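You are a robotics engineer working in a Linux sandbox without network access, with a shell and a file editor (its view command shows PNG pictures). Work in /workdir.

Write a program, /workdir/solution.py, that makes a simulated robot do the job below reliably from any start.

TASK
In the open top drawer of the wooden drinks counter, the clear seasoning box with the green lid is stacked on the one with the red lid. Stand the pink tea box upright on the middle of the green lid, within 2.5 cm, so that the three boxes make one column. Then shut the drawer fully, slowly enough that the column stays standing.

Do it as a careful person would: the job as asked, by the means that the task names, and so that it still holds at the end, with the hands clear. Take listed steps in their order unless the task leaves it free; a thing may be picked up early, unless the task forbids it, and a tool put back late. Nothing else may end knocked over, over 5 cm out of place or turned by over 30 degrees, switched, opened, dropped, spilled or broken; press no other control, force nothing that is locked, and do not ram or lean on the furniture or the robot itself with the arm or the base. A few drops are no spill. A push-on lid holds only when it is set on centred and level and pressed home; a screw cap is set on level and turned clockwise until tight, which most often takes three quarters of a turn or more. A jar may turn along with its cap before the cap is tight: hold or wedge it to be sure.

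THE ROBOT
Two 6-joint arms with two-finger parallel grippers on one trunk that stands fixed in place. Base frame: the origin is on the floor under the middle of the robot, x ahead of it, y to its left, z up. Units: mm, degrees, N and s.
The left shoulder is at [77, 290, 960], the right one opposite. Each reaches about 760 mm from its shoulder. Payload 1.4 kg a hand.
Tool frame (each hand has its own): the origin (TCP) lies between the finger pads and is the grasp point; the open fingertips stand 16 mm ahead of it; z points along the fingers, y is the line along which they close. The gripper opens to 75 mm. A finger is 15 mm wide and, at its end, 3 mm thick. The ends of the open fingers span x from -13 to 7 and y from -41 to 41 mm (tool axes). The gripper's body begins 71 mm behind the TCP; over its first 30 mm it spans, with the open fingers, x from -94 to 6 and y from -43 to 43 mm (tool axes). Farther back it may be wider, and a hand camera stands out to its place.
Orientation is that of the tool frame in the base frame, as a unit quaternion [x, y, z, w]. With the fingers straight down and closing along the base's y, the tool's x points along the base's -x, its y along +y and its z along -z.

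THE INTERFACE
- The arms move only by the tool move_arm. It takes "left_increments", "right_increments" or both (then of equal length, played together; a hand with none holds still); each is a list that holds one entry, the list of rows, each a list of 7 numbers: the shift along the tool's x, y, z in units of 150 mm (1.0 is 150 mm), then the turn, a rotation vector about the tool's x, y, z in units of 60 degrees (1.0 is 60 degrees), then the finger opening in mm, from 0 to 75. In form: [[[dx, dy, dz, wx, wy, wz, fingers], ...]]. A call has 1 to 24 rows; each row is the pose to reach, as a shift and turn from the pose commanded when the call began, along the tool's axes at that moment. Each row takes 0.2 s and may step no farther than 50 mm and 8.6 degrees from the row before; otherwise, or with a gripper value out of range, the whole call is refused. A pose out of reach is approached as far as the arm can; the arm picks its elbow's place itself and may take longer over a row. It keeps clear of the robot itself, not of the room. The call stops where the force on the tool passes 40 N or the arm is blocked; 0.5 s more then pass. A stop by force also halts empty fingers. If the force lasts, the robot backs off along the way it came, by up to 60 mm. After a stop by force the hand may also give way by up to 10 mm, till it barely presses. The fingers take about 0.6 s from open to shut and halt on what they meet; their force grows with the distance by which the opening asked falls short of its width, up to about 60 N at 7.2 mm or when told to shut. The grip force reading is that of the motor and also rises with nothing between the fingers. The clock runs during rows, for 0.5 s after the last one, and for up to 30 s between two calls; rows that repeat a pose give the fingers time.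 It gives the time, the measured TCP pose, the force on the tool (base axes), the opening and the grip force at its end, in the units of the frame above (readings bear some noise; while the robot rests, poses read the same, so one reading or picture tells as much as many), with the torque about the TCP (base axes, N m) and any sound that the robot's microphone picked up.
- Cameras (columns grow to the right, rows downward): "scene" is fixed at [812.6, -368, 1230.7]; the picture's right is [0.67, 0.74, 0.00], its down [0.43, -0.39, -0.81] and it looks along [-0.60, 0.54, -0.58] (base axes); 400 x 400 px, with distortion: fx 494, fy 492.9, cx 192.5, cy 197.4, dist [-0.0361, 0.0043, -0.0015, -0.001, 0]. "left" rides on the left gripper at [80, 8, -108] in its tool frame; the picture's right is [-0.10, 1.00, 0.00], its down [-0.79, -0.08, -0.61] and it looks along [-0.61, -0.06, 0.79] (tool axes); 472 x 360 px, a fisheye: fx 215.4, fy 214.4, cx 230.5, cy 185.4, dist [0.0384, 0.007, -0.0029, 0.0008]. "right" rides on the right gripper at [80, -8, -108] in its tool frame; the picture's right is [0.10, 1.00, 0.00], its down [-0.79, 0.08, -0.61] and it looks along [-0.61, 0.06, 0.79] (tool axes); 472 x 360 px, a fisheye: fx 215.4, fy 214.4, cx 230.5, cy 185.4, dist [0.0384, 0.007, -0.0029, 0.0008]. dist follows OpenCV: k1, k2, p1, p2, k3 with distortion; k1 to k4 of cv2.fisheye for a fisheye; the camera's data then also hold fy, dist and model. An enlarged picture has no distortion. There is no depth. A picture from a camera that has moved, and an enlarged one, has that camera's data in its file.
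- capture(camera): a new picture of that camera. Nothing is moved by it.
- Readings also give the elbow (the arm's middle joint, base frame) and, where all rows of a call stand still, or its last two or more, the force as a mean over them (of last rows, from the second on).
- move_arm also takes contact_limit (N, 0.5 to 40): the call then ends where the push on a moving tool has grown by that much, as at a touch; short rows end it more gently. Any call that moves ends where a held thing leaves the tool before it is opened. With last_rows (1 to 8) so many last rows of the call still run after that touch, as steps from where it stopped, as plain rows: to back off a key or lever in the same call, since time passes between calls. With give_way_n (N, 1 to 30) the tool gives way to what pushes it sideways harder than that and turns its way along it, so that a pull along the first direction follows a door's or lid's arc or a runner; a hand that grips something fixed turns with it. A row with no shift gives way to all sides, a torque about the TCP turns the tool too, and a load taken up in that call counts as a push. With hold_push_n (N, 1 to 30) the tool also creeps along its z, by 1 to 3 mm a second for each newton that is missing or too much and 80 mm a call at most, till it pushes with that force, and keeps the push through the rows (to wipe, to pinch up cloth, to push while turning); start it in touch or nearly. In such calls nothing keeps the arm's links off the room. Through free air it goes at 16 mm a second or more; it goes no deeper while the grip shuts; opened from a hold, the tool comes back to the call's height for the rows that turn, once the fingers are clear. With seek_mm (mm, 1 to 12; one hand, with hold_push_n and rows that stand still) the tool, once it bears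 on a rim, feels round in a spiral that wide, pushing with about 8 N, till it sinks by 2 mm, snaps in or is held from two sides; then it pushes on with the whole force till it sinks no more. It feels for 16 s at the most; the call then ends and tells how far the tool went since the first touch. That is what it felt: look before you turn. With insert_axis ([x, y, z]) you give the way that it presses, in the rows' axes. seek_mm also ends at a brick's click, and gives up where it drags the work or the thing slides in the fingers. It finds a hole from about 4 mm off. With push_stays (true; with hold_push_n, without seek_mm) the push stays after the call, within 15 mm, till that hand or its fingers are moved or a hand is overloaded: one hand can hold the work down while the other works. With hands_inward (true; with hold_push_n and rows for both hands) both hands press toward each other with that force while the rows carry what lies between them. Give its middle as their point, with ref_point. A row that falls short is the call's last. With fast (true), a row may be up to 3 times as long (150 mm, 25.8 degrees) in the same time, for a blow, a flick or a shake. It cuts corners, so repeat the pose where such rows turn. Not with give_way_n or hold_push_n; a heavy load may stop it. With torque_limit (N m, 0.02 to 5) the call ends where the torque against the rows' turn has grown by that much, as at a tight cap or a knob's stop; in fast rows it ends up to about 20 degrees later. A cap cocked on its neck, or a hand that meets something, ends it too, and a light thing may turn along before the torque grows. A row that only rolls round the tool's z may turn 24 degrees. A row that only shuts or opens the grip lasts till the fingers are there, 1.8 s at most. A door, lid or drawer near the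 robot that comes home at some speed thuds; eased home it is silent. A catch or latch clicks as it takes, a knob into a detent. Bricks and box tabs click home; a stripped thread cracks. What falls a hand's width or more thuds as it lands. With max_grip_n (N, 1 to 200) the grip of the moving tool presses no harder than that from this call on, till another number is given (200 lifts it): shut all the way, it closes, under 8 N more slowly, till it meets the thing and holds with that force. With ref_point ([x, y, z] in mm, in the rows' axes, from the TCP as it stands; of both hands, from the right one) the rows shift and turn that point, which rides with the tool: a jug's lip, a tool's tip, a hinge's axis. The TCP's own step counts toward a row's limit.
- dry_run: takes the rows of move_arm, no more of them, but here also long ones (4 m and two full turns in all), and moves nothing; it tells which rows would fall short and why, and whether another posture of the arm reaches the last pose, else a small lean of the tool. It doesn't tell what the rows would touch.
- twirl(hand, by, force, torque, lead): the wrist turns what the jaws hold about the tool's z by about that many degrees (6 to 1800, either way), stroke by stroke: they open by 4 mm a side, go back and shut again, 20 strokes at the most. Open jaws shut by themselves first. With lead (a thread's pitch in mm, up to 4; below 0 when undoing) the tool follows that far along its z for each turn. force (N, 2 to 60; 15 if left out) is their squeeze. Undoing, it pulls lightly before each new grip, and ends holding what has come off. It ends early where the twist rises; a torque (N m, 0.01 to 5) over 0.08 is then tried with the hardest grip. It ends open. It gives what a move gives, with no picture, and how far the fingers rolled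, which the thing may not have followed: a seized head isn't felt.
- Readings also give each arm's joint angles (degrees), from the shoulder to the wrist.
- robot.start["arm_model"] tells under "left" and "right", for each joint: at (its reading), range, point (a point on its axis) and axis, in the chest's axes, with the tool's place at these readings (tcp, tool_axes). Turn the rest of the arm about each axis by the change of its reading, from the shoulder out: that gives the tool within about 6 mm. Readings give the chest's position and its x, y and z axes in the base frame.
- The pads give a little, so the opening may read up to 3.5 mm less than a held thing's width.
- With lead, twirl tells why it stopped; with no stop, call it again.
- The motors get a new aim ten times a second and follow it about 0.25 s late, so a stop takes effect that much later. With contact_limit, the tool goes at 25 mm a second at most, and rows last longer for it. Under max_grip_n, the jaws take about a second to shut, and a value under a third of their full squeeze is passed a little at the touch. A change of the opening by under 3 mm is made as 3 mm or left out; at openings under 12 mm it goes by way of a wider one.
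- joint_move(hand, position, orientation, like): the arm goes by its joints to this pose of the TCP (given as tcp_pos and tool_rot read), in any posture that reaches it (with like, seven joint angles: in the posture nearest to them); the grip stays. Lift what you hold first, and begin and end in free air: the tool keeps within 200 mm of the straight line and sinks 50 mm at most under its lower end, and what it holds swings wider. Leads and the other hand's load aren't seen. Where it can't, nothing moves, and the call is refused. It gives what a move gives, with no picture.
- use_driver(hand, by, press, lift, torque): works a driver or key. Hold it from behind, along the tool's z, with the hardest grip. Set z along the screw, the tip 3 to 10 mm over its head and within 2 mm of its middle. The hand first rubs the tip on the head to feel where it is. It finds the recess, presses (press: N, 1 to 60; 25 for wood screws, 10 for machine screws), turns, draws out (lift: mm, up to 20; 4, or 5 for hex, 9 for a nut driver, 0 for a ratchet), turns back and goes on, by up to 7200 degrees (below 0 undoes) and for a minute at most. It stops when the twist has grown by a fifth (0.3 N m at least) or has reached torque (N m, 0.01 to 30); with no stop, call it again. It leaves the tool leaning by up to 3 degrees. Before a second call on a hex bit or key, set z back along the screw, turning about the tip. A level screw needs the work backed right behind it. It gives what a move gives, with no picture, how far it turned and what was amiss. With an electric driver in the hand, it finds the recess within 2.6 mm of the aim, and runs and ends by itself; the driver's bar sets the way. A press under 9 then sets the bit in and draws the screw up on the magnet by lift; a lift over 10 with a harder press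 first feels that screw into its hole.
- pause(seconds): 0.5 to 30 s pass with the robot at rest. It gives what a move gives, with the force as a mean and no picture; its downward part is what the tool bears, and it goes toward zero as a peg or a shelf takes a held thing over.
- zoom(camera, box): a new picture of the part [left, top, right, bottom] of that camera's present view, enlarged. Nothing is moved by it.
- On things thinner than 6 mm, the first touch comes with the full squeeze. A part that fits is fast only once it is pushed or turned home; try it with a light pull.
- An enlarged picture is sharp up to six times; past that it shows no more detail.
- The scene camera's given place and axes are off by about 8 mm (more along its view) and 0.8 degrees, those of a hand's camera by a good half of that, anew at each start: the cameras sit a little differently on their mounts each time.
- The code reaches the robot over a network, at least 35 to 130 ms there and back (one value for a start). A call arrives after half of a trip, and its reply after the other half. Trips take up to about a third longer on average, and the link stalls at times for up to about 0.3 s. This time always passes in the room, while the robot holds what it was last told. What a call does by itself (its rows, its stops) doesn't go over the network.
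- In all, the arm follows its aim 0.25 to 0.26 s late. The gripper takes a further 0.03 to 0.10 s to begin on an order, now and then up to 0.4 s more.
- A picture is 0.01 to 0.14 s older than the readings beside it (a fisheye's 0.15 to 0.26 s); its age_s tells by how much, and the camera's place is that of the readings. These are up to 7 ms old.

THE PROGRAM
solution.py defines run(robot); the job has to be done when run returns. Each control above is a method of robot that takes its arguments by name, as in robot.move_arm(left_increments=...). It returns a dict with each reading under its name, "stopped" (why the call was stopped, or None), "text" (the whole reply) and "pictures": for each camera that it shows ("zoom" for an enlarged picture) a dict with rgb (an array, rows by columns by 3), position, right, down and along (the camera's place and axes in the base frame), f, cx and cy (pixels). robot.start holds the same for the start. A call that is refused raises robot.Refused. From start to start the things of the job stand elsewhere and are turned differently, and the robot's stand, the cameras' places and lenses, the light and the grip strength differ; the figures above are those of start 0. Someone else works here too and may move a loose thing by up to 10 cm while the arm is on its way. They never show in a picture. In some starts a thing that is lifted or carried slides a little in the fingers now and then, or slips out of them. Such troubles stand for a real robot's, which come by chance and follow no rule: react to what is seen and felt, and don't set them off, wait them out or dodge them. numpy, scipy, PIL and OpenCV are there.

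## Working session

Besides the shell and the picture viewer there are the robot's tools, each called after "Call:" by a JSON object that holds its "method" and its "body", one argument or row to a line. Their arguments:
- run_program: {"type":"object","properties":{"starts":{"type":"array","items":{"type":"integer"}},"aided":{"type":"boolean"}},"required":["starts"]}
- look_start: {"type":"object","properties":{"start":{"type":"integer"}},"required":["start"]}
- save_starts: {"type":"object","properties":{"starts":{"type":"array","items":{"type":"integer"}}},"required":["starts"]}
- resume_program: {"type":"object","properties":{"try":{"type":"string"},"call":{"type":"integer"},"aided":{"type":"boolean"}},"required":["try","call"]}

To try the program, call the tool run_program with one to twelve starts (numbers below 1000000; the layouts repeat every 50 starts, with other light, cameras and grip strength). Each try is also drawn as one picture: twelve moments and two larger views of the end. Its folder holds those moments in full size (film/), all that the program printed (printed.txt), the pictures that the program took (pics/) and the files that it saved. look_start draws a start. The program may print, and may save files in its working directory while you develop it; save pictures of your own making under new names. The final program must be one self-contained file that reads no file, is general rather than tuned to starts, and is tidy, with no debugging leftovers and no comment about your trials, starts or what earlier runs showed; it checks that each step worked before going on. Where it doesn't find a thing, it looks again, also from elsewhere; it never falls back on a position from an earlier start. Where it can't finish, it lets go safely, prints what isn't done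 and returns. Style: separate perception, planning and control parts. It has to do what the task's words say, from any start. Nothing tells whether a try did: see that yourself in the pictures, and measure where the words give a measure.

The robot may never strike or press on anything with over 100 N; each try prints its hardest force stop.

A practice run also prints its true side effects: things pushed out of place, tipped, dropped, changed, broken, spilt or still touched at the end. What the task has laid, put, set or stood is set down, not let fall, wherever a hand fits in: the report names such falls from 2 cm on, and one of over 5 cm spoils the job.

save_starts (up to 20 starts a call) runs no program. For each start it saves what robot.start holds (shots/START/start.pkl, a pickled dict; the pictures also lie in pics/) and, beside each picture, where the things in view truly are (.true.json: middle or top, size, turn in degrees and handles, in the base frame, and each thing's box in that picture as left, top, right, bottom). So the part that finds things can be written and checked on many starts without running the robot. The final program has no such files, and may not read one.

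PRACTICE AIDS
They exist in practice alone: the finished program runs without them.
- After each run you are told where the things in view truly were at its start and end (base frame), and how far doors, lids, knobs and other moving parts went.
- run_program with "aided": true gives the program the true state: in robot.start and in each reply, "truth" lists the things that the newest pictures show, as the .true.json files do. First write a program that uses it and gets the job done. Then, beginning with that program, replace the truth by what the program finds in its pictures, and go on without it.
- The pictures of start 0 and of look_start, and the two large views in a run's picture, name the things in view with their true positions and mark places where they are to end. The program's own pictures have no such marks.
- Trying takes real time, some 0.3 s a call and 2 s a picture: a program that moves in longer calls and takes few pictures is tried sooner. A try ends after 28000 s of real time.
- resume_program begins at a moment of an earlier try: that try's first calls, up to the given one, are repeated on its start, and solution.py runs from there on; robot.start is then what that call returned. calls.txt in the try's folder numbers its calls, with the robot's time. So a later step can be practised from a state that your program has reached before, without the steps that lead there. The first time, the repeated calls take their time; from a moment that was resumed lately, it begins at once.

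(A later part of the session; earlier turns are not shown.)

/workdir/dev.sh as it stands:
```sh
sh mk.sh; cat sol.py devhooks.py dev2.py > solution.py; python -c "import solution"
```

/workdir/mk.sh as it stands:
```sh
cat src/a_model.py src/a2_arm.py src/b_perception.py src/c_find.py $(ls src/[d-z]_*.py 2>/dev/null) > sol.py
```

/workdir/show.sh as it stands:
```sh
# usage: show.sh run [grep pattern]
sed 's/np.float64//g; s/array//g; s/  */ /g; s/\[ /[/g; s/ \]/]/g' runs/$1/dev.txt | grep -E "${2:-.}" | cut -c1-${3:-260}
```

Call:
{"method": "run_program", "body": {
  "starts": [35,36,37,38,39,40,41,42,43,44]
}}

```text
start 35: the program ran to its end; ended at 185 s after 90 calls; force stops 0; side effects: none; picture: runs/031_start35/film.png
truly, at the start (base frame, mm): lotus tea box middle [338.0, 103.0, 611.0], turned -135.0 degrees; lid of the sugar box middle [456.0, 3.0, 714.0], turned to -0.0 degrees (shut 0.0, open 110.0); top drawer of the drinks counter middle [443.0, 97.0, 647.0], slid to 300.0 (shut 0.0, open 391.0); bowl of soybeans middle [389.0, 431.0, 868.0], turned 135.0 degrees; dessert bowl middle [592.0, 380.0, 866.0], turned 135.0 degrees; dessert bowl middle [687.0, 284.0, 866.0], turned 135.0 degrees; sugar box middle [453.0, 0.0, 678.0], turned 135.0 degrees; dessert spoon middle [501.0, 234.0, 575.0], turned 135.0 degrees; lid of the salt box middle [456.0, 3.0, 642.0], turned to -0.0 degrees (shut 0.0, open 110.0); juice jug middle [256.0, 524.0, 898.0], turned -135.0 degrees; dessert spoon middle [534.0, 272.0, 575.0], turned 135.0 degrees; takeaway cup middle [721.0, 85.0, 890.0], turned 135.0 degrees; dessert spoon middle [556.0, 116.0, 575.0], turned 135.0 degrees; salt box middle [453.0, 0.0, 606.0], turned 135.0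 degrees; dessert spoon middle [572.0, 305.0, 575.0], turned 135.0 degrees; dessert spoon middle [641.0, 165.0, 575.0], turned 135.0 degrees
truly, at the end (base frame, mm): lotus tea box middle [672.0, 215.0, 755.0], turned -104.0 degrees; lid of the sugar box middle [668.0, 215.0, 714.0], turned to -0.0 degrees (shut 0.0, open 110.0); top drawer of the drinks counter middle [656.0, 309.0, 647.0], slid to -0.0 (shut 0.0, open 391.0); bowl of soybeans middle [389.0, 431.0, 868.0], turned 135.0 degrees; juice jug middle [256.0, 524.0, 898.0], turned -135.0 degrees; dessert bowl middle [592.0, 380.0, 866.0], turned 135.0 degrees
truly, parts that move: lid of the sugar box turns from 0 (shut) to 110 (open) degrees: -0 at the start, -0 to -0 on the way, -0 at the end; top drawer of the drinks counter slides from 0 (shut) to 391 (open) mm: 300 at the start, -0 to 300 on the way, -0 at the end; lid of the salt box turns from 0 (shut) to 110 (open) degrees: -0 at the start, -0 to -0 on the way, -0 at the end; second door of the drinks counter turns from 0 (shut) to 110 (open) degrees: 0 at the start, 0 to 0 on the way, 0 at the end
Trying again: the tea box has been moved.

start 36: the program ran to its end; ended at 262 s after 133 calls; force stops 0; side effects: none; picture: runs/031_start36/film.png
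truly, at the start (base frame, mm): lotus tea box middle [383.0, 49.0, 611.0], turned -135.0 degrees; lid of the sugar box middle [526.0, -68.0, 714.0], turned to -0.0 degrees (shut 0.0, open 110.0); top drawer of the drinks counter middle [514.0, 26.0, 647.0], slid to 300.0 (shut 0.0, open 391.0); bowl of soybeans middle [460.0, 361.0, 868.0], turned 135.0 degrees; dessert bowl middle [630.0, 276.0, 866.0], turned 135.0 degrees; juice jug middle [326.0, 454.0, 898.0], turned -135.0 degrees; sugar box middle [523.0, -71.0, 678.0], turned 135.0 degrees; dessert bowl middle [725.0, 181.0, 866.0], turned 135.0 degrees; lid of the salt box middle [526.0, -68.0, 642.0], turned to -0.0 degrees (shut 0.0, open 110.0); dessert spoon middle [572.0, 163.0, 575.0], turned 135.0 degrees; dessert spoon middle [605.0, 201.0, 575.0], turned 135.0 degrees; salt box middle [523.0, -71.0, 606.0], turned 135.0 degrees; dessert spoon middle [627.0, 45.0, 575.0], turned 135.0 degrees; dessert spoon middle [643.0, 234.0, 575.0], turned 135.0 degrees
truly, at the end (base frame, mm): lotus tea box middle [739.0, 145.0, 755.0], turned -135.0 degrees; lid of the sugar box middle [739.0, 145.0, 714.0], turned to -0.0 degrees (shut 0.0, open 110.0); top drawer of the drinks counter middle [726.0, 238.0, 647.0], slid to -0.0 (shut 0.0, open 391.0); juice jug middle [326.0, 454.0, 898.0], turned -135.0 degrees; bowl of soybeans middle [460.0, 361.0, 868.0], turned 135.0 degrees; dessert bowl middle [630.0, 276.0, 866.0], turned 135.0 degrees
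truly, parts that move: lid of the sugar box turns from 0 (shut) to 110 (open) degrees: -0 at the start, -0 to -0 on the way, -0 at the end; top drawer of the drinks counter slides from 0 (shut) to 391 (open) mm: 300 at the start, -0 to 300 on the way, -0 at the end; lid of the salt box turns from 0 (shut) to 110 (open) degrees: -0 at the start, -0 to -0 on the way, -0 at the end; second door of the drinks counter turns from 0 (shut) to 110 (open) degrees: 0 at the start, 0 to 0 on the way, 0 at the end; motor switch of the cane press turns from -12 (shut) to 12 (open) degrees: -12 at the start, -12 to -12 on the way, -12 at the end; front roller of the cane press turns from 0 (shut) to 360 (open) degrees: -0 at the start, -0 to -0 on the way, -0 at the end

start 37: the program ran to its end; ended at 268 s after 137 calls; force stops 0; side effects: none; picture: runs/031_start37/film.png
truly, at the start (base frame, mm): lotus tea box middle [385.0, 37.0, 611.0], turned -135.0 degrees; lid of the sugar box middle [526.0, -68.0, 714.0], turned to -0.0 degrees (shut 0.0, open 110.0); top drawer of the drinks counter middle [514.0, 26.0, 647.0], slid to 300.0 (shut 0.0, open 391.0); bowl of soybeans middle [460.0, 361.0, 868.0], turned 135.0 degrees; juice jug middle [326.0, 454.0, 898.0], turned -135.0 degrees; sugar box middle [523.0, -71.0, 678.0], turned 135.0 degrees; lid of the salt box middle [526.0, -68.0, 642.0], turned to -0.0 degrees (shut 0.0, open 110.0); dessert bowl middle [679.0, 325.0, 866.0], turned 135.0 degrees; salt box middle [523.0, -71.0, 606.0], turned 135.0 degrees; dessert spoon middle [572.0, 163.0, 575.0], turned 135.0 degrees; dessert bowl middle [774.0, 230.0, 866.0], turned 135.0 degrees; dessert spoon middle [605.0, 201.0, 575.0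], turned 135.0 degrees
truly, at the end (base frame, mm): lotus tea box middle [740.0, 144.0, 755.0], turned -134.0 degrees; lid of the sugar box middle [740.0, 145.0, 714.0], turned to -0.0 degrees (shut 0.0, open 110.0); top drawer of the drinks counter middle [726.0, 238.0, 647.0], slid to -0.0 (shut 0.0, open 391.0); juice jug middle [326.0, 454.0, 898.0], turned -135.0 degrees; bowl of soybeans middle [460.0, 361.0, 868.0], turned 135.0 degrees
truly, parts that move: lid of the sugar box turns from 0 (shut) to 110 (open) degrees: -0 at the start, -0 to -0 on the way, -0 at the end; top drawer of the drinks counter slides from 0 (shut) to 391 (open) mm: 300 at the start, -0 to 300 on the way, -0 at the end; lid of the salt box turns from 0 (shut) to 110 (open) degrees: -0 at the start, -0 to -0 on the way, -0 at the end; motor switch of the cane press turns from -12 (shut) to 12 (open) degrees: -12 at the start, -12 to -12 on the way, -12 at the end; front roller of the cane press turns from 0 (shut) to 360 (open) degrees: -0 at the start, -0 to -0 on the way, -0 at the end; second door of the drinks counter turns from 0 (shut) to 110 (open) degrees: 0 at the start, 0 to 0 on the way, 0 at the end; second drawer of the drinks counter slides from 0 (shut) to 391 (open) mm: 0 at the start, 0 to 0 on the way, 0 at the end
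Trying again: a pose was out of reach.

start 38: the program ran to its end; ended at 183 s after 87 calls; force stops 0; side effects: none; picture: runs/031_start38/film.png
truly, at the start (base frame, mm): lotus tea box middle [414.0, 139.0, 611.0], turned -135.0 degrees; lid of the sugar box middle [491.0, -32.0, 714.0], turned to -0.0 degrees (shut 0.0, open 110.0); top drawer of the drinks counter middle [479.0, 62.0, 647.0], slid to 300.0 (shut 0.0, open 391.0); bowl of soybeans middle [424.0, 396.0, 868.0], turned 135.0 degrees; juice jug middle [291.0, 489.0, 898.0], turned -135.0 degrees; dessert bowl middle [611.0, 328.0, 866.0], turned 135.0 degrees; sugar box middle [488.0, -35.0, 678.0], turned 135.0 degrees; lid of the salt box middle [491.0, -32.0, 642.0], turned to -0.0 degrees (shut 0.0, open 110.0); dessert bowl middle [706.0, 233.0, 866.0], turned 135.0 degrees
truly, at the end (base frame, mm): lotus tea box middle [708.0, 185.0, 755.0], turned -134.0 degrees; lid of the sugar box middle [704.0, 180.0, 714.0], turned to -0.0 degrees (shut 0.0, open 110.0); top drawer of the drinks counter middle [691.0, 274.0, 647.0], slid to -0.0 (shut 0.0, open 391.0); juice jug middle [291.0, 489.0, 898.0], turned -135.0 degrees; bowl of soybeans middle [424.0, 396.0, 868.0], turned 135.0 degrees; dessert bowl middle [611.0, 328.0, 866.0], turned 135.0 degrees
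truly, parts that move: lid of the sugar box turns from 0 (shut) to 110 (open) degrees: -0 at the start, -0 to -0 on the way, -0 at the end; top drawer of the drinks counter slides from 0 (shut) to 391 (open) mm: 300 at the start, -0 to 300 on the way, -0 at the end; lid of the salt box turns from 0 (shut) to 110 (open) degrees: -0 at the start, -0 to -0 on the way, -0 at the end; motor switch of the cane press turns from -12 (shut) to 12 (open) degrees: -12 at the start, -12 to -12 on the way, -12 at the end; second door of the drinks counter turns from 0 (shut) to 110 (open) degrees: 0 at the start, 0 to 0 on the way, 0 at the end; second drawer of the drinks counter slides from 0 (shut) to 391 (open) mm: 0 at the start, 0 to 0 on the way, 0 at the end

start 39: the program ran to its end; ended at 189 s after 92 calls; force stops 0; side effects: none; picture: runs/031_start39/film.png
truly, at the start (base frame, mm): lotus tea box middle [413.0, 98.0, 611.0], turned -135.0 degrees; lid of the sugar box middle [526.0, -68.0, 714.0], turned to -0.0 degrees (shut 0.0, open 110.0); top drawer of the drinks counter middle [514.0, 26.0, 647.0], slid to 300.0 (shut 0.0, open 391.0); bowl of soybeans middle [460.0, 361.0, 868.0], turned 135.0 degrees; sugar box middle [523.0, -71.0, 678.0], turned 135.0 degrees; dessert bowl middle [636.0, 282.0, 866.0], turned 135.0 degrees; lid of the salt box middle [526.0, -68.0, 642.0], turned to -0.0 degrees (shut 0.0, open 110.0); juice jug middle [326.0, 454.0, 898.0], turned -135.0 degrees; salt box middle [523.0, -71.0, 606.0], turned 135.0 degrees; dessert bowl middle [731.0, 187.0, 866.0], turned 135.0 degrees; dessert spoon middle [572.0, 163.0, 575.0], turned 135.0 degrees; dessert spoon middle [605.0, 201.0, 575.0], turned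 135.0 degrees; dessert spoon middle [627.0, 45.0, 575.0], turned 135.0 degrees; dessert spoon middle [643.0, 234.0, 575.0], turned 135.0 degrees; takeaway cup middle [792.0, 14.0, 890.0], turned 135.0 degrees
truly, at the end (base frame, mm): lotus tea box middle [743.0, 145.0, 755.0], turned -135.0 degrees; lid of the sugar box middle [739.0, 145.0, 714.0], turned to -0.0 degrees (shut 0.0, open 110.0); top drawer of the drinks counter middle [726.0, 238.0, 647.0], slid to -0.0 (shut 0.0, open 391.0); juice jug middle [326.0, 454.0, 898.0], turned -135.0 degrees; bowl of soybeans middle [460.0, 361.0, 868.0], turned 135.0 degrees; dessert bowl middle [636.0, 282.0, 866.0], turned 135.0 degrees
truly, parts that move: lid of the sugar box turns from 0 (shut) to 110 (open) degrees: -0 at the start, -0 to -0 on the way, -0 at the end; top drawer of the drinks counter slides from 0 (shut) to 391 (open) mm: 300 at the start, -0 to 300 on the way, -0 at the end; lid of the salt box turns from 0 (shut) to 110 (open) degrees: -0 at the start, -0 to -0 on the way, -0 at the end; motor switch of the cane press turns from -12 (shut) to 12 (open) degrees: -12 at the start, -12 to -12 on the way, -12 at the end; front roller of the cane press turns from 0 (shut) to 360 (open) degrees: -0 at the start, -0 to -0 on the way, -0 at the end; second door of the drinks counter turns from 0 (shut) to 110 (open) degrees: 0 at the start, 0 to 0 on the way, 0 at the end

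start 40: the program ran to its end; ended at 400 s after 207 calls; force stops 0; side effects: none; picture: runs/031_start40/film.png
truly, at the start (base frame, mm): lotus tea box middle [370.0, 76.0, 611.0], turned -135.0 degrees; lid of the sugar box middle [526.0, -68.0, 714.0], turned to -0.0 degrees (shut 0.0, open 110.0); top drawer of the drinks counter middle [514.0, 26.0, 647.0], slid to 300.0 (shut 0.0, open 391.0); bowl of soybeans middle [460.0, 361.0, 868.0], turned 135.0 degrees; juice jug middle [326.0, 454.0, 898.0], turned -135.0 degrees; sugar box middle [523.0, -71.0, 678.0], turned 135.0 degrees; lid of the salt box middle [526.0, -68.0, 642.0], turned to -0.0 degrees (shut 0.0, open 110.0); salt box middle [523.0, -71.0, 606.0], turned 135.0 degrees
truly, at the end (base frame, mm): lotus tea box middle [742.0, 144.0, 755.0], turned -135.0 degrees; lid of the sugar box middle [739.0, 145.0, 714.0], turned to -0.0 degrees (shut 0.0, open 110.0); top drawer of the drinks counter middle [726.0, 238.0, 647.0], slid to -0.0 (shut 0.0, open 391.0); juice jug middle [326.0, 454.0, 898.0], turned -135.0 degrees; bowl of soybeans middle [460.0, 361.0, 868.0], turned 135.0 degrees
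truly, parts that move: lid of the sugar box turns from 0 (shut) to 110 (open) degrees: -0 at the start, -0 to -0 on the way, -0 at the end; top drawer of the drinks counter slides from 0 (shut) to 391 (open) mm: 300 at the start, -0 to 300 on the way, -0 at the end; lid of the salt box turns from 0 (shut) to 110 (open) degrees: -0 at the start, -0 to -0 on the way, -0 at the end; motor switch of the cane press turns from -12 (shut) to 12 (open) degrees: -12 at the start, -12 to -12 on the way, -12 at the end; second door of the drinks counter turns from 0 (shut) to 110 (open) degrees: 0 at the start, 0 to 0 on the way, 0 at the end; front roller of the cane press turns from 0 (shut) to 360 (open) degrees: -0 at the start, -0 to -0 on the way, -0 at the end; second drawer of the drinks counter slides from 0 (shut) to 391 (open) mm: 0 at the start, 0 to 0 on the way, 0 at the end
Trying again: the tea box has been moved.
Trying again: stopped in row 5 (right hand): the held thing left the tool; the commanded pose is now the measured one.
Trying again: stopped in row 5 (right hand): the held thing left the tool; the commanded pose is now the measured one.
Trying again: the place for the tea box is out of reach with this grasp.
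Trying again: stopped in row 8 (right hand): the held thing left the tool; the commanded pose is now the measured one.
Trying again: stopped in row 6 (right hand): the held thing left the tool; the commanded pose is now the measured one.

start 41: the program ran to its end; ended at 255 s after 138 calls; force stops 0; side effects: none; picture: runs/031_start41/film.png
truly, at the start (base frame, mm): lotus tea box middle [465.0, 6.0, 611.0], turned -135.0 degrees; lid of the sugar box middle [597.0, -68.0, 714.0], turned to -0.0 degrees (shut 0.0, open 110.0); top drawer of the drinks counter middle [585.0, 26.0, 647.0], slid to 300.0 (shut 0.0, open 391.0); bowl of soybeans middle [530.0, 361.0, 868.0], turned 135.0 degrees; dessert bowl middle [676.0, 201.0, 866.0], turned 135.0 degrees; juice jug middle [397.0, 454.0, 898.0], turned -135.0 degrees; sugar box middle [594.0, -71.0, 678.0], turned 135.0 degrees; lid of the salt box middle [597.0, -68.0, 642.0], turned to -0.0 degrees (shut 0.0, open 110.0); dessert bowl middle [771.0, 105.0, 866.0], turned 135.0 degrees; dessert spoon middle [643.0, 163.0, 575.0], turned 135.0 degrees; salt box middle [594.0, -71.0, 606.0], turned 135.0 degrees; dessert spoon middle [676.0, 201.0, 575.0], turned 135.0 degrees
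truly, at the end (base frame, mm): lotus tea box middle [798.0, 144.0, 755.0], turned -135.0 degrees; lid of the sugar box middle [809.0, 145.0, 714.0], turned to -0.0 degrees (shut 0.0, open 110.0); top drawer of the drinks counter middle [797.0, 238.0, 647.0], slid to -0.0 (shut 0.0, open 391.0); juice jug middle [397.0, 454.0, 898.0], turned -135.0 degrees; motor switch of the cane press middle [331.0, 575.0, 1090.0], turned to -12.0 degrees (shut -12.0, open 12.0); bowl of soybeans middle [530.0, 361.0, 868.0], turned 135.0 degrees; front roller of the cane press middle [287.0, 726.0, 1080.0], turned to -0.0 degrees (shut 0.0, open 360.0)
truly, parts that move: lid of the sugar box turns from 0 (shut) to 110 (open) degrees: -0 at the start, -0 to -0 on the way, -0 at the end; top drawer of the drinks counter slides from 0 (shut) to 391 (open) mm: 300 at the start, -0 to 300.1 on the way, -0 at the end; lid of the salt box turns from 0 (shut) to 110 (open) degrees: -0 at the start, -0 to -0 on the way, -0 at the end; motor switch of the cane press turns from -12 (shut) to 12 (open) degrees: -12 at the start, -12 to -12 on the way, -12 at the end; second door of the drinks counter turns from 0 (shut) to 110 (open) degrees: 0 at the start, 0 to 0 on the way, 0 at the end; front roller of the cane press turns from 0 (shut) to 360 (open) degrees: -0 at the start, -0 to -0 on the way, -0 at the end; second drawer of the drinks counter slides from 0 (shut) to 391 (open) mm: 0 at the start, 0 to 0 on the way, 0 at the end

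start 42: the program ran to its end; ended at 533 s after 299 calls; force stops 0; side effects: none; picture: runs/031_start42/film.png
truly, at the start (base frame, mm): lotus tea box middle [431.0, 42.0, 611.0], turned -135.0 degrees; lid of the sugar box middle [597.0, -68.0, 714.0], turned to -0.0 degrees (shut 0.0, open 110.0); top drawer of the drinks counter middle [585.0, 26.0, 647.0], slid to 300.0 (shut 0.0, open 391.0); bowl of soybeans middle [530.0, 361.0, 868.0], turned 135.0 degrees; sugar box middle [594.0, -71.0, 678.0], turned 135.0 degrees; juice jug middle [397.0, 454.0, 898.0], turned -135.0 degrees; lid of the salt box middle [597.0, -68.0, 642.0], turned to -0.0 degrees (shut 0.0, open 110.0); dessert bowl middle [673.0, 204.0, 866.0], turned 135.0 degrees; salt box middle [594.0, -71.0, 606.0], turned 135.0 degrees
truly, at the end (base frame, mm): lotus tea box middle [807.0, 139.0, 755.0], turned -135.0 degrees; lid of the sugar box middle [809.0, 145.0, 714.0], turned to -0.0 degrees (shut 0.0, open 110.0); top drawer of the drinks counter middle [797.0, 238.0, 647.0], slid to -0.0 (shut 0.0, open 391.0); juice jug middle [397.0, 454.0, 898.0], turned -135.0 degrees; bowl of soybeans middle [530.0, 361.0, 868.0], turned 135.0 degrees; front roller of the cane press middle [287.0, 726.0, 1080.0], turned to -0.0 degrees (shut 0.0, open 360.0)
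truly, parts that move: lid of the sugar box turns from 0 (shut) to 110 (open) degrees: -0 at the start, -0 to -0 on the way, -0 at the end; top drawer of the drinks counter slides from 0 (shut) to 391 (open) mm: 300 at the start, -0 to 300.1 on the way, -0 at the end; lid of the salt box turns from 0 (shut) to 110 (open) degrees: -0 at the start, -0 to -0 on the way, -0 at the end; motor switch of the cane press turns from -12 (shut) to 12 (open) degrees: -12 at the start, -12 to -12 on the way, -12 at the end; front roller of the cane press turns from 0 (shut) to 360 (open) degrees: -0 at the start, -0 to -0 on the way, -0 at the end; second door of the drinks counter turns from 0 (shut) to 110 (open) degrees: 0 at the start, 0 to 0 on the way, 0 at the end
Trying again: stopped in row 5 (right hand): the held thing left the tool; the commanded pose is now the measured one.

start 43: the program ran to its end; ended at 209 s after 108 calls; force stops 0; side effects: none; picture: runs/031_start43/film.png
truly, at the start (base frame, mm): lotus tea box middle [433.0, -6.0, 611.0], turned -135.0 degrees; lid of the sugar box middle [526.0, -68.0, 714.0], turned to -0.0 degrees (shut 0.0, open 110.0); top drawer of the drinks counter middle [514.0, 26.0, 647.0], slid to 300.0 (shut 0.0, open 391.0); bowl of soybeans middle [460.0, 361.0, 868.0], turned 135.0 degrees; dessert bowl middle [605.0, 252.0, 866.0], turned 135.0 degrees; juice jug middle [326.0, 454.0, 898.0], turned -135.0 degrees; dessert bowl middle [701.0, 156.0, 866.0], turned 135.0 degrees; sugar box middle [523.0, -71.0, 678.0], turned 135.0 degrees; lid of the salt box middle [526.0, -68.0, 642.0], turned to -0.0 degrees (shut 0.0, open 110.0); dessert spoon middle [572.0, 163.0, 575.0], turned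 135.0 degrees; dessert spoon middle [605.0, 201.0, 575.0], turned 135.0 degrees; salt box middle [523.0, -71.0, 606.0], turned 135.0 degrees
truly, at the end (base frame, mm): lotus tea box middle [741.0, 143.0, 755.0], turned -135.0 degrees; lid of the sugar box middle [739.0, 145.0, 714.0], turned to -0.0 degrees (shut 0.0, open 110.0); top drawer of the drinks counter middle [726.0, 238.0, 647.0], slid to -0.0 (shut 0.0, open 391.0); juice jug middle [326.0, 454.0, 898.0], turned -135.0 degrees; bowl of soybeans middle [460.0, 361.0, 868.0], turned 135.0 degrees; dessert bowl middle [605.0, 252.0, 866.0], turned 135.0 degrees
truly, parts that move: lid of the sugar box turns from 0 (shut) to 110 (open) degrees: -0 at the start, -0 to -0 on the way, -0 at the end; top drawer of the drinks counter slides from 0 (shut) to 391 (open) mm: 300 at the start, -0 to 300.1 on the way, -0 at the end; lid of the salt box turns from 0 (shut) to 110 (open) degrees: -0 at the start, -0 to -0 on the way, -0 at the end; second drawer of the drinks counter slides from 0 (shut) to 391 (open) mm: 0 at the start, 0 to 0 on the way, 0 at the end; motor switch of the cane press turns from -12 (shut) to 12 (open) degrees: -12 at the start, -12 to -12 on the way, -12 at the end; front roller of the cane press turns from 0 (shut) to 360 (open) degrees: -0 at the start, -0 to -0 on the way, -0 at the end

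start 44: the program ran to its end; ended at 248 s after 134 calls; force stops 0; side effects: none; picture: runs/031_start44/film.png
truly, at the start (base frame, mm): lotus tea box middle [470.0, 36.0, 611.0], turned -135.0 degrees; lid of the sugar box middle [562.0, -32.0, 714.0], turned to -0.0 degrees (shut 0.0, open 110.0); top drawer of the drinks counter middle [550.0, 62.0, 647.0], slid to 300.0 (shut 0.0, open 391.0); bowl of soybeans middle [495.0, 396.0, 868.0], turned 135.0 degrees; juice jug middle [362.0, 489.0, 898.0], turned -135.0 degrees; dessert bowl middle [689.0, 335.0, 866.0], turned 135.0 degrees; sugar box middle [559.0, -35.0, 678.0], turned 135.0 degrees; lid of the salt box middle [562.0, -32.0, 642.0], turned to -0.0 degrees (shut 0.0, open 110.0); dessert bowl middle [784.0, 240.0, 866.0], turned 135.0 degrees; dessert spoon middle [607.0, 199.0, 575.0], turned 135.0 degrees; dessert spoon middle [641.0, 236.0, 575.0], turned 135.0 degrees; salt box middle [559.0, -35.0, 606.0], turned 135.0 degrees; dessert spoon middle [678.0, 269.0, 575.0], turned 135.0 degrees; dessert spoon middle [662.0, 81.0, 575.0], turned 135.0 degrees; takeaway cup middle [827.0, 49.0, 890.0], turned 135.0 degrees
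truly, at the end (base frame, mm): lotus tea box middle [775.0, 181.0, 755.0], turned -142.0 degrees; lid of the sugar box middle [773.0, 180.0, 714.0], turned to -0.0 degrees (shut 0.0, open 110.0); top drawer of the drinks counter middle [762.0, 274.0, 647.0], slid to -0.0 (shut 0.0, open 391.0); juice jug middle [362.0, 489.0, 898.0], turned -135.0 degrees; bowl of soybeans middle [495.0, 396.0, 868.0], turned 135.0 degrees
truly, parts that move: lid of the sugar box turns from 0 (shut) to 110 (open) degrees: -0 at the start, -0 to -0 on the way, -0 at the end; top drawer of the drinks counter slides from 0 (shut) to 391 (open) mm: 300 at the start, -0 to 300.1 on the way, -0 at the end; lid of the salt box turns from 0 (shut) to 110 (open) degrees: -0 at the start, -0 to -0 on the way, -0 at the end; second door of the drinks counter turns from 0 (shut) to 110 (open) degrees: 0 at the start, 0 to 0 on the way, 0 at the end; motor switch of the cane press turns from -12 (shut) to 12 (open) degrees: -12 at the start, -12 to -12 on the way, -12 at the end
```

```bash
cd /workdir; cmp solution.py final_v2.py && echo same; ls runs/031_start40; head -c 1200 runs/031_start40/calls.txt; echo; grep -n "left the tool\|max_grip" runs/031_start40/calls.txt | cut -c1-260; cat runs/031_start42/printed.txt
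```

```text
same
calls.txt
film
film.png
pics
printed.txt
solution.py
1 4.9 s move_arm
2 10.1 s move_arm
3 10.2 s capture
4 25.8 s move_arm
5 25.8 s capture
6 37.0 s move_arm
7 37.1 s capture
8 39.2 s move_arm
9 39.3 s capture
10 44.3 s move_arm
11 44.4 s capture
12 55.5 s move_arm
13 59.8 s move_arm
14 59.9 s capture
15 62.3 s move_arm
16 62.4 s capture
17 70.7 s move_arm
18 70.7 s capture
19 72.2 s move_arm
20 72.3 s capture
21 73.7 s move_arm
22 75.5 s move_arm
23 76.7 s move_arm
24 76.8 s capture
25 78.1 s move_arm
26 79.5 s move_arm
27 81.1 s move_arm
28 83.9 s move_arm
29 84.0 s capture
30 90.4 s move_arm
31 94.8 s move_arm
32 94.9 s capture
33 99.3 s move_arm
34 99.4 s capture
35 100.9 s move_arm
36 101.0 s capture
37 102.4 s move_arm
38 102.5 s capture
39 103.7 s move_arm
40 105.7 s move_arm
41 108.3 s move_arm
42 110.0 s move_arm
43 110.1 s capture
44 114.0 s move_arm
45 115.6 s pause
46 118.2 s move_arm
47 120.9 s move_arm
48 121.0 s capture
49 129.7 s move_arm
50 129.8 s capture
51 131.6 s move_arm
52 131.7 s capture
53 133.1 s move_arm
54 133.2 s capture
55 134.6 s move_arm
56 135.6 s move_arm
57 136.6 s move_arm
58 138.4 s move_arm
59 139.6 s move_arm
60 139.7 s capture
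61 141.1 s move_arm
62 142.8 s move_arm
63 147.0 s move_arm
64 147.1
Trying again: stopped in row 5 (right hand): the held thing left the tool; the commanded pose is now the measured one.
```

View /workdir/runs/031_start40/film.png

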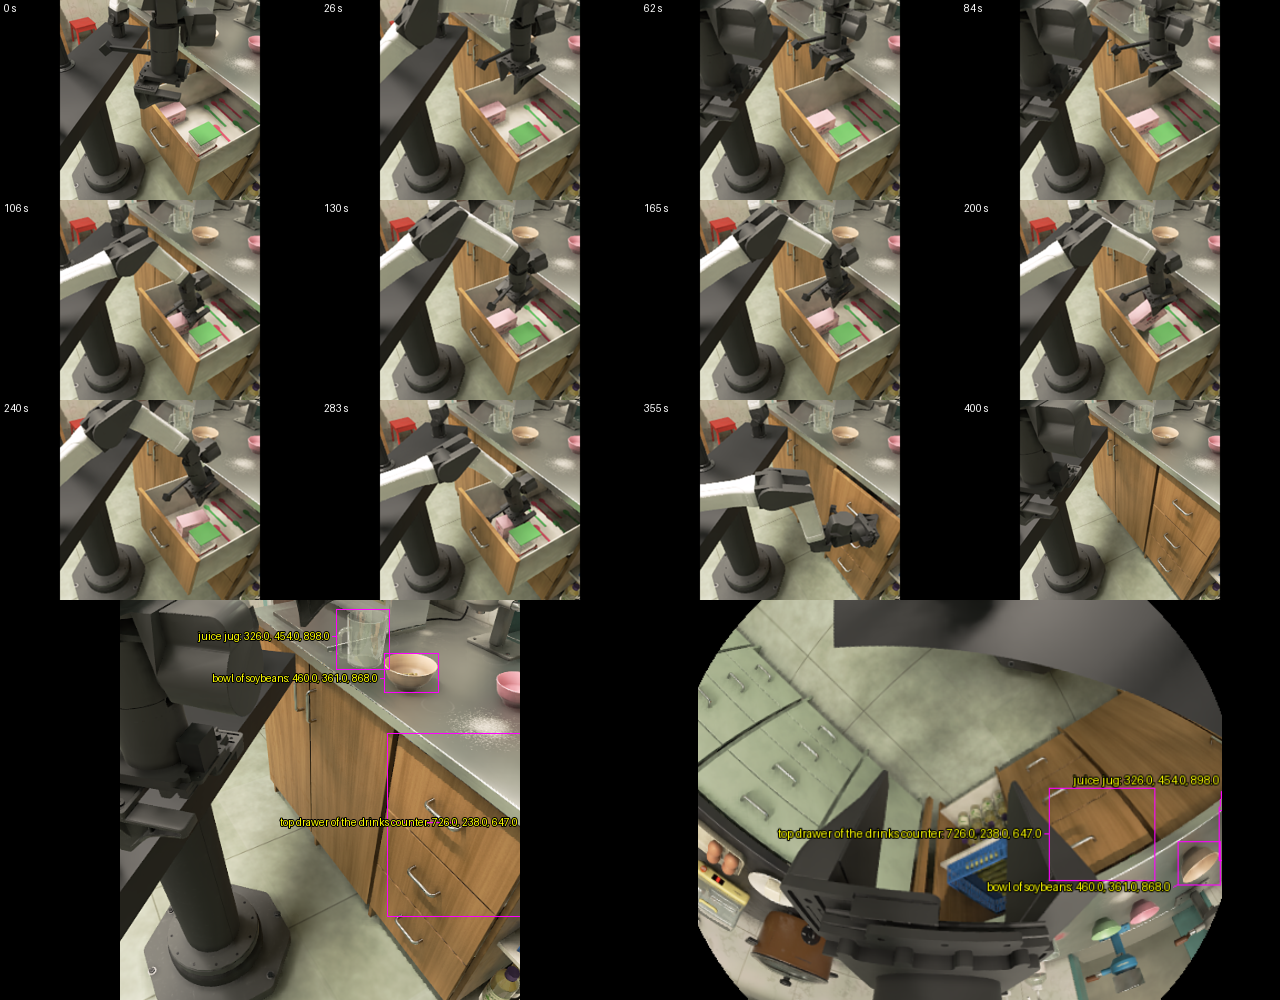

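```bash
cd /workdir; sh dev.sh; echo ok
```

```text
ok
```

Call:
{"method": "run_program", "body": {
  "starts": [40,42],
  "aided": true
}}

```text
start 40: the program ran to its end; ended at 269 s after 134 calls; force stops 0; side effects: none; picture: runs/032_start40/film.png
truly, at the start (base frame, mm): lotus tea box middle [370.0, 76.0, 611.0], turned -135.0 degrees; lid of the sugar box middle [526.0, -68.0, 714.0], turned to -0.0 degrees (shut 0.0, open 110.0); top drawer of the drinks counter middle [514.0, 26.0, 647.0], slid to 300.0 (shut 0.0, open 391.0); bowl of soybeans middle [460.0, 361.0, 868.0], turned 135.0 degrees; juice jug middle [326.0, 454.0, 898.0], turned -135.0 degrees; sugar box middle [523.0, -71.0, 678.0], turned 135.0 degrees; lid of the salt box middle [526.0, -68.0, 642.0], turned to -0.0 degrees (shut 0.0, open 110.0); salt box middle [523.0, -71.0, 606.0], turned 135.0 degrees
truly, at the end (base frame, mm): lotus tea box middle [739.0, 145.0, 755.0], turned -134.0 degrees; lid of the sugar box middle [739.0, 145.0, 714.0], turned to -0.0 degrees (shut 0.0, open 110.0); top drawer of the drinks counter middle [726.0, 238.0, 647.0], slid to -0.0 (shut 0.0, open 391.0); juice jug middle [326.0, 454.0, 898.0], turned -135.0 degrees; bowl of soybeans middle [460.0, 361.0, 868.0], turned 135.0 degrees
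truly, parts that move: lid of the sugar box turns from 0 (shut) to 110 (open) degrees: -0 at the start, -0 to -0 on the way, -0 at the end; top drawer of the drinks counter slides from 0 (shut) to 391 (open) mm: 300 at the start, -0 to 300 on the way, -0 at the end; lid of the salt box turns from 0 (shut) to 110 (open) degrees: -0 at the start, -0 to -0 on the way, -0 at the end; second door of the drinks counter turns from 0 (shut) to 110 (open) degrees: 0 at the start, 0 to 0 on the way, 0 at the end; second drawer of the drinks counter slides from 0 (shut) to 391 (open) mm: 0 at the start, 0 to 0 on the way, 0 at the end; motor switch of the cane press turns from -12 (shut) to 12 (open) degrees: -12 at the start, -12 to -12 on the way, -12 at the end; front roller of the cane press turns from 0 (shut) to 360 (open) degrees: -0 at the start, -0 to -0 on the way, -0 at the end
Trying again: stopped in row 6 (right hand): the held thing left the tool; the commanded pose is now the measu

start 42: the program ran to its end; ended at 710 s after 422 calls; force stops 0; side effects: none; picture: runs/032_start42/film.png
truly, at the start (base frame, mm): lotus tea box middle [431.0, 42.0, 611.0], turned -135.0 degrees; lid of the sugar box middle [597.0, -68.0, 714.0], turned to -0.0 degrees (shut 0.0, open 110.0); top drawer of the drinks counter middle [585.0, 26.0, 647.0], slid to 300.0 (shut 0.0, open 391.0); bowl of soybeans middle [530.0, 361.0, 868.0], turned 135.0 degrees; sugar box middle [594.0, -71.0, 678.0], turned 135.0 degrees; juice jug middle [397.0, 454.0, 898.0], turned -135.0 degrees; lid of the salt box middle [597.0, -68.0, 642.0], turned to -0.0 degrees (shut 0.0, open 110.0); dessert bowl middle [673.0, 204.0, 866.0], turned 135.0 degrees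; salt box middle [594.0, -71.0, 606.0], turned 135.0 degrees
truly, at the end (base frame, mm): lotus tea box middle [563.0, 110.0, 611.0], turned -161.0 degrees; lid of the sugar box middle [598.0, -67.0, 714.0], turned to -0.0 degrees (shut 0.0, open 110.0); top drawer of the drinks counter middle [586.0, 28.0, 647.0], slid to 298.1 (shut 0.0, open 391.0); juice jug middle [397.0, 454.0, 898.0], turned -135.0 degrees; bowl of soybeans middle [530.0, 361.0, 868.0], turned 135.0 degrees
truly, parts that move: lid of the sugar box turns from 0 (shut) to 110 (open) degrees: -0 at the start, -0 to -0 on the way, -0 at the end; top drawer of the drinks counter slides from 0 (shut) to 391 (open) mm: 300 at the start, 298.1 to 300.1 on the way, 298.1 at the end; lid of the salt box turns from 0 (shut) to 110 (open) degrees: -0 at the start, -0 to -0 on the way, -0 at the end; motor switch of the cane press turns from -12 (shut) to 12 (open) degrees: -12 at the start, -12 to -12 on the way, -12 at the end; front roller of the cane press turns from 0 (shut) to 360 (open) degrees: -0 at the start, -0 to -0 on the way, -0 at the end; second door of the drinks counter turns from 0 (shut) to 110 (open) degrees: 0 at the start, 0 to 0 on the way, 0 at the end
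Not done: standing the tea box on the green lid, shutting the drawer (the tea box did not come to stand on the
```

```bash
cd /workdir; sh show.sh 032_start42 "PLAN|Trying|Not done|^LOOK.* at \[[0-9. -]* 8[789][0-9]\.|FOLLOW.*True" 400 | sed -E 's/ lid \[[^]]*\]//; s/ pa[01].*//; s/ err \[[^]]*\]//; s/ at \[[^]]*\]//' | cut -c1-150
```

```text
PLAN right m-4.4 z [3.5 5.6 -7.5] x [-6.3 -4.5 -6.3] p [37.8 -31.8 46.8] shift [24.1 6.5 0.] 8.7s
LOOK #5 ok d30 op302 tea [92.7 121.4 -1.2] 574.0 TRUE (([92.1, 119.5, 611.]), 0, 0)
PLAN left m-4.9 z [-3.3 0.2 -9.4] x [-8.1 -5.3 2.7] p [-8. -57.4 47.3] shift [25. 0. 0.] 8.2s
LOOK #8 ok d30 op300 tea [89.4 118.6 0.3] 574.0 TRUE (([92.1, 119.5, 611.]), 0, 0)
PLAN left m-4.9 z [-3.3 0.2 -9.4] x [-8.1 -5.3 2.7] p [-8. -57.4 47.3] shift [15. 0. 0.] 4.4s
LOOK #26 ok d14 op300 tea [106.9 117.8 1.5] 574.0 TRUE (([109.1, 119.5, 611.]), 1, 0)
PLAN left m-4.5 z [-3.3 0.2 -9.4] x [-8.1 -5.3 2.7] p [-34. -57.4 47.3] shift [25. 0. 0.] 7.6s
LOOK #46 ok d14 op300 tea [130.4 119.9 3.4] 574.0 TRUE (([132.4, 121.6, 611.]), 3, 0)
PLAN left m-3.0 z [2.8 1.8 -9.4] x [-9.6 0.5 -2.7] p [28.3 -18.6 47.3] shift [15. 0. 0.] 3.8s
LOOK #63 ok d14 op299 tea [144.4 123.9 2.2] 574.0 TRUE (([145.8, 125.2, 611.]), 2, 0)
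PLAN right m-2.1 z [6.4 2.6 -7.2] x [-7.7 2.2 -6.] p [47.1 -19.5 40.4] shift [3.9 -14.5 0.] 3.8s
LOOK #66 ok d18 op301 tea [146.9 126.9 0.9] 574.0 TRUE (([145.8, 125.2, 611.]), 2, 0)
PLAN right m-1.9 z [6.4 2.6 -7.2] x [-7.7 2.2 -6.] p [47.1 -19.5 40.4] shift [-0. -25. 0.] 2.0s
LOOK #84 ok d16 op302 tea [147.3 104.4 -11.1] 574.0 TRUE (([145.8, 103.9, 611.]), -11, 0)
PLAN left m-1.8 z [4.4 0.6 -9.] x [-8.6 3.1 -4.] p [28.5 -17.2 47.5] shift [7.5 -13. 0.] 3.9s
LOOK #87 ok d18 op301 tea [145.5 104. -11.] 574.0 TRUE (([145.8, 103.9, 611.]), -11, 0)
PLAN left m-1.6 z [4.4 0.6 -9.] x [-8.6 3.1 -4.] p [28.5 -17.2 47.5] shift [7.5 -13. 0.] 2.4s
FOLLOW gone [5.5 -19.9 -5.1] 0.78 0.12 True
LOOK #104 ok d14 op304 tea [153.6 95.3 -15.2] 574.0 TRUE (([151.5, 95.5, 611.]), -15, 0)
PLAN left m-1.6 z [5.5 0.2 -8.3] x [-7.9 3.2 -5.2] p [13.2 -16.6 47.3] shift [41.4 -11.3 0.] 4.7s
LOOK #128 ok d16 op300 tea [199.3 88.3 -20.3] 574.0 TRUE (([199.6, 88.4, 611.]), -20, 0)
PLAN right m0.0 z [6.4 2.6 -7.2] x [-7.7 2.2 -6.] p [8.1 -19.5 40.4] shift [14.5 -3.9 0.] 3.3s
LOOK #131 ok d18 op301 tea [200.5 89.1 -20.2] 574.0 TRUE (([199.6, 88.4, 611.]), -20, 0)
PLAN right m0.3 z [6.4 2.6 -7.2] x [-7.7 2.2 -6.] p [-4.9 -19.5 40.4] shift [24.5 -5.1 0.] 1.6s
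LOOK #149 ok d16 op301 tea [226.1 85. -23.3] 574.0 TRUE (([226.5, 84.1, 611.]), -23, 0) le1.00/342 ri0.89/232 wo0.61/323 li1.00/247 te0.94/241 
PLAN right m0.4 z [6.4 2.6 -7.2] x [-7.7 2.2 -6.] p [-4.9 -19.5 40.4] shift [-16.1 -1. 0.] 2.7s
LOOK #165 ok d15 op301 tea [212.7 86.5 -21.8] 574.0 TRUE (([213. , 86.3, 611.]), -22, 0)
PLAN right m0.3 z [6.4 2.6 -7.2] x [-7.7 2.2 -6.] p [-4.9 -19.5 40.4] shift [14.5 -3.9 0.] 3.1s
LOOK #180 ok d16 op300 tea [223.9 84.5 -23.4] 574.0 TRUE (([225. , 84.1, 611.]), -23, 0)
PLAN right m0.4 z [6.4 2.6 -7.2] x [-7.7 2.2 -6.] p [-4.9 -19.5 40.4] shift [-13.9 -0.5 0.] 2.9s
LOOK #196 ok d15 op298 tea [208.1 85.8 -22.3] 574.0 TRUE (([210.9, 85.6, 611.]), -22, 0)
PLAN right m0.3 z [6.4 2.6 -7.2] x [-7.7 2.2 -6.] p [-4.9 -19.5 40.4] shift [14.5 -3.9 0.] 3.3s
LOOK #212 ok d15 op297 tea [224.9 82.7 -23.8] 574.0 TRUE (([228.6, 82. , 611.]), -23, 0) le1.00/341 ri0.93/236 wo0.63/336 li1.00/248 te0.93/240 
PLAN right m0.4 z [6.4 2.6 -7.2] x [-7.7 2.2 -6.] p [-4.9 -19.5 40.4] shift [-14.9 1.3 0.] 2.9s
LOOK #228 ok d15 op295 tea [209. 85. -22.2] 574.0 TRUE (([215.1, 84.1, 611.]), -22, 0)
PLAN right m0.3 z [6.4 2.6 -7.2] x [-7.7 2.2 -6.] p [-4.9 -19.5 40.4] shift [14.5 -3.9 0.] 2.9s
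LOOK #244 ok d15 op294 tea [224.7 81.9 -24.2] 574.0 TRUE (([232.1, 81.3, 611.]), -24, 0)
PLAN right m0.4 z [6.4 2.6 -7.2] x [-7.7 2.2 -6.] p [-4.9 -19.5 40.4] shift [-14.7 2.1 0.] 2.7s
LOOK #260 ok d15 op294 tea [210.5 84.1 -23.2] 574.0 TRUE (([218. , 84.1, 611.]), -23, 0)
PLAN right m0.3 z [6.4 2.6 -7.2] x [-7.7 2.2 -6.] p [-4.9 -19.5 40.4] shift [14.5 -3.9 0.] 3.0s
LOOK #276 ok d15 op293 tea [226.1 81.6 -25.3] 574.0 TRUE (([234.9, 81.3, 611.]), -24, 0) le1.00/344 ri0.92/210 wo0.61/339 li1.00/249 te0.87/241 
PLAN right m0.4 z [6.4 2.6 -7.2] x [-7.7 2.2 -6.] p [-4.9 -19.5 40.4] shift [-16.1 2.4 0.] 2.5s
LOOK #292 ok d15 op293 tea [212.3 84.5 -24.] 574.0 TRUE (([220.8, 84.1, 611.]), -23, 0)
PLAN right m0.2 z [6.4 2.6 -7.2] x [-7.7 2.2 -6.] p [8.1 -19.5 40.4] shift [-14.5 3.9 0.] 2.8s
LOOK #308 ok d15 op292 tea [198.2 87.2 -22.8] 574.0 TRUE (([208.1, 87. , 611.]), -22, 0) le1.00/345 ri0.88/215 wo0.60/341 li1.00/246 te0.97/251 
PLAN right m0.4 z [6.4 2.6 -7.2] x [-7.7 2.2 -6.] p [8.1 -19.5 40.4] shift [11.8 -3.2 0.] 3.0s
LOOK #324 ok d15 op292 tea [213.5 85.2 -24.4] 574.0 TRUE (([222.9, 84.9, 611.]), -24, 0)
PLAN right m0.5 z [6.4 2.6 -7.2] x [-7.7 2.2 -6.] p [-17.9 -19.5 40.4] shift [13. -7.5 0.] 3.0s
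LOOK #340 ok d15 op292 tea [230.8 73.9 -25.8] 574.0 TRUE (([239.9, 73.5, 611.]), -25, 0)
PLAN right m0.5 z [6.4 2.6 -7.2] x [-7.7 2.2 -6.] p [-17.9 -19.5 40.4] shift [-13. 7.5 0.] 3.2s
LOOK #356 ok d15 op292 tea [217.4 81.6 -24.7] 574.0 TRUE (([226.5, 81.3, 611.]), -24, 0)
PLAN right m0.5 z [6.4 2.6 -7.2] x [-7.7 2.2 -6.] p [-17.9 -19.5 40.4] shift [10.6 -10.6 0.] 2.7s
LOOK #372 ok d16 op291 tea [231.4 66.4 -25.4] 574.0 TRUE (([240.6, 65.8, 611.]), -26, 0)
PLAN right m0.3 z [6.4 2.6 -7.2] x [-7.7 2.2 -6.] p [-17.9 -19.5 40.4] shift [-13. 7.5 0.] 3.1s
LOOK #388 ok d15 op291 tea [219.9 74.5 -25.1] 574.0 TRUE (([229.3, 74.2, 611.]), -24, 0)
PLAN right m0.5 z [6.4 2.6 -7.2] x [-7.7 2.2 -6.] p [-4.9 -19.5 40.4] shift [-13. 7.5 0.] 3.1s
LOOK #405 ok d15 op292 tea [209. 83.6 -24.4] 574.0 TRUE (([218. , 82.7, 611.]), -24, 0)
PLAN right m0.5 z [6.4 2.6 -7.2] x [-7.7 2.2 -6.] p [-4.9 -19.5 40.4] shift [13. -7.5 0.] 3.1s
LOOK #421 ok d15 op292 tea [224.3 74.8 -26.2] 574.0 TRUE (([233.5, 74.2, 611.]), -26, 0)
Not done: standing the tea box on the green lid, shutting the drawer (the tea box did not come to stand on the lid).
```

```bash
cd /workdir; sh show.sh 032_start40 "PLAN|Trying|HELD|max_grip|left the" 420 | sed -E 's/ lid \[[^]]*\]//; s/ err \[[^]]*\]//' | cut -c1-260
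```

```text
PLAN right m-0.9 z [3.1 5.2 -8.] x [-8.3 -2.7 -5.] p [31.4 -36.9 40.9] shift [21.7 -12.5 0.] 5.6s
PLAN left m-1.0 z [0. 3.4 -9.4] x [-10. 0. 0.] p [13. -19.2 39.7] shift [17.7 -17.7 0.] 5.3s
PLAN left m-1.2 z [0. 1.9 -9.8] x [-10. 0. 0.] p [13. -39.9 46.1] shift [21.7 -12.5 0.] 3.0s
PLAN right m0.3 z [5.3 2.9 -8.] x [-8.5 1.8 -5.] p [36.5 -19.6 40.9] shift [34.7 -43.9 0.] 4.8s
PLAN right m0.4 z [5.3 2.9 -8.] x [-8.5 1.8 -5.] p [36.5 -19.6 40.9] shift [35. -42.8 0.] 2.4s
PLAN right m0.1 z [3.6 0. -9.3] x [-9.3 0. -3.6] p [8. 0. 11.5] shift None 0.8s
 #61 t129.5 right rows 6 d [0. 0. 0.] at [452.7, 93.6, 624.5] F [-5.6, -7.0, 3.7] gap 64.1 13.1 {'max_grip_n': 16.0} 
LOOK #63 FAIL d7 at [182.3 88.5 654.4] op300 tea None 574.0 TRUE (([170.6, 93.3, 641.]), -16, 1) li0.98/85 ('HELD', ([15.5, -0. , 8.7]), 'box', ([171.3, 91.7, 640.8]), ([0.2, 1.2, -16.5]))
 #64 t135.4 right rows 11 d [-9.8 -12.1 -145.2] at [441.7, 81.9, 733.5] F [-2.9, -2.9, 0.8] gap 32.8 0.1 stopped in row 6 (right hand): the held thing left the tool; the commanded pose is now the measured one ['stopped in row 6 (right hand): the held thing lef
Trying again: stopped in row 6 (right hand): the held thing left the tool; the commanded pose is now the measured one.
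 #66 t139.8 right rows 6 d [0. 0. 0.] at [441.5, 82.1, 733.6] F [2.9, 1.7, -0.3] gap 74.9 0.1 {'max_grip_n': 16.0} 
PLAN right m0.3 z [3.1 0. -9.5] x [-9.5 0. -3.1] p [8. 0. 11.5] shift None 0.8s
 #77 t156.8 right rows 6 d [0. 0. 0.] at [441.2, 82.5, 625.0] F [1.7, 2.7, 1.0] gap 64.1 13.6 {'max_grip_n': 16.0} 
LOOK #79 FAIL d7 at [172. 90. 655.4] op301 tea None 574.0 TRUE (([162.1, 91.9, 642.]), -12, 0) li0.88/91 ('HELD', ([13.3, 0.1, 10.8]), 'box', ([162.8, 92.2, 641.1]), ([0.1, 0.8, -12.7]))
LOOK #81 ok d12 at [140.5 89.6 794.2] op301 tea None 574.0 TRUE (([130.3, 89.8, 782.]), 0, 1) le1.00/355 ri0.49/117 wo1.00/141 li1.00/225 ('HELD', ([13.3, 0.3, 10.2]), 'box', ([131.1, 89.7, 780.4]), ([-0.5, -0.1, 0.1]))
LOOK #83 ok d10 at [139.7 -76.6 799.6] op301 tea None 574.0 TRUE (([129.6, -77.8, 787.]), -1, 1) le1.00/186 ri1.00/333 wo1.00/159 ('HELD', ([13. , -0.2, 10.6]), 'box', ([130.4, -76.8, 785.6]), ([-0.4, 0.7, -1.3]))
 #88 t175.0 right rows 6 d [0. 0. 0.] at [536.0, -59.4, 768.0] F [-0.4, 0.8, 1.0] gap 74.9 0.0 {'max_grip_n': 16.0} 
PLAN plan_push ('right', [(([9.4, 0. , -3.4]), ([-15. , -90. , 750.5])), (([9.7, -2.6, -0.]), ([284.9, -85.9, 745.]))])
 #92 t190.2 right rows 6 d [0. 0. 0.] at [433.8, -4.2, 883.4] F [-1.5, -0.4, -0.7] gap 0.7 0.0 {'max_grip_n': 16.0} 
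 #133 t263.4 right rows 6 d [0. 0. 0.] at [578.6, -34.6, 744.9] F [1.8, 0.3, -2.9] gap 74.9 0.0 {'max_grip_n': 16.0} 
```

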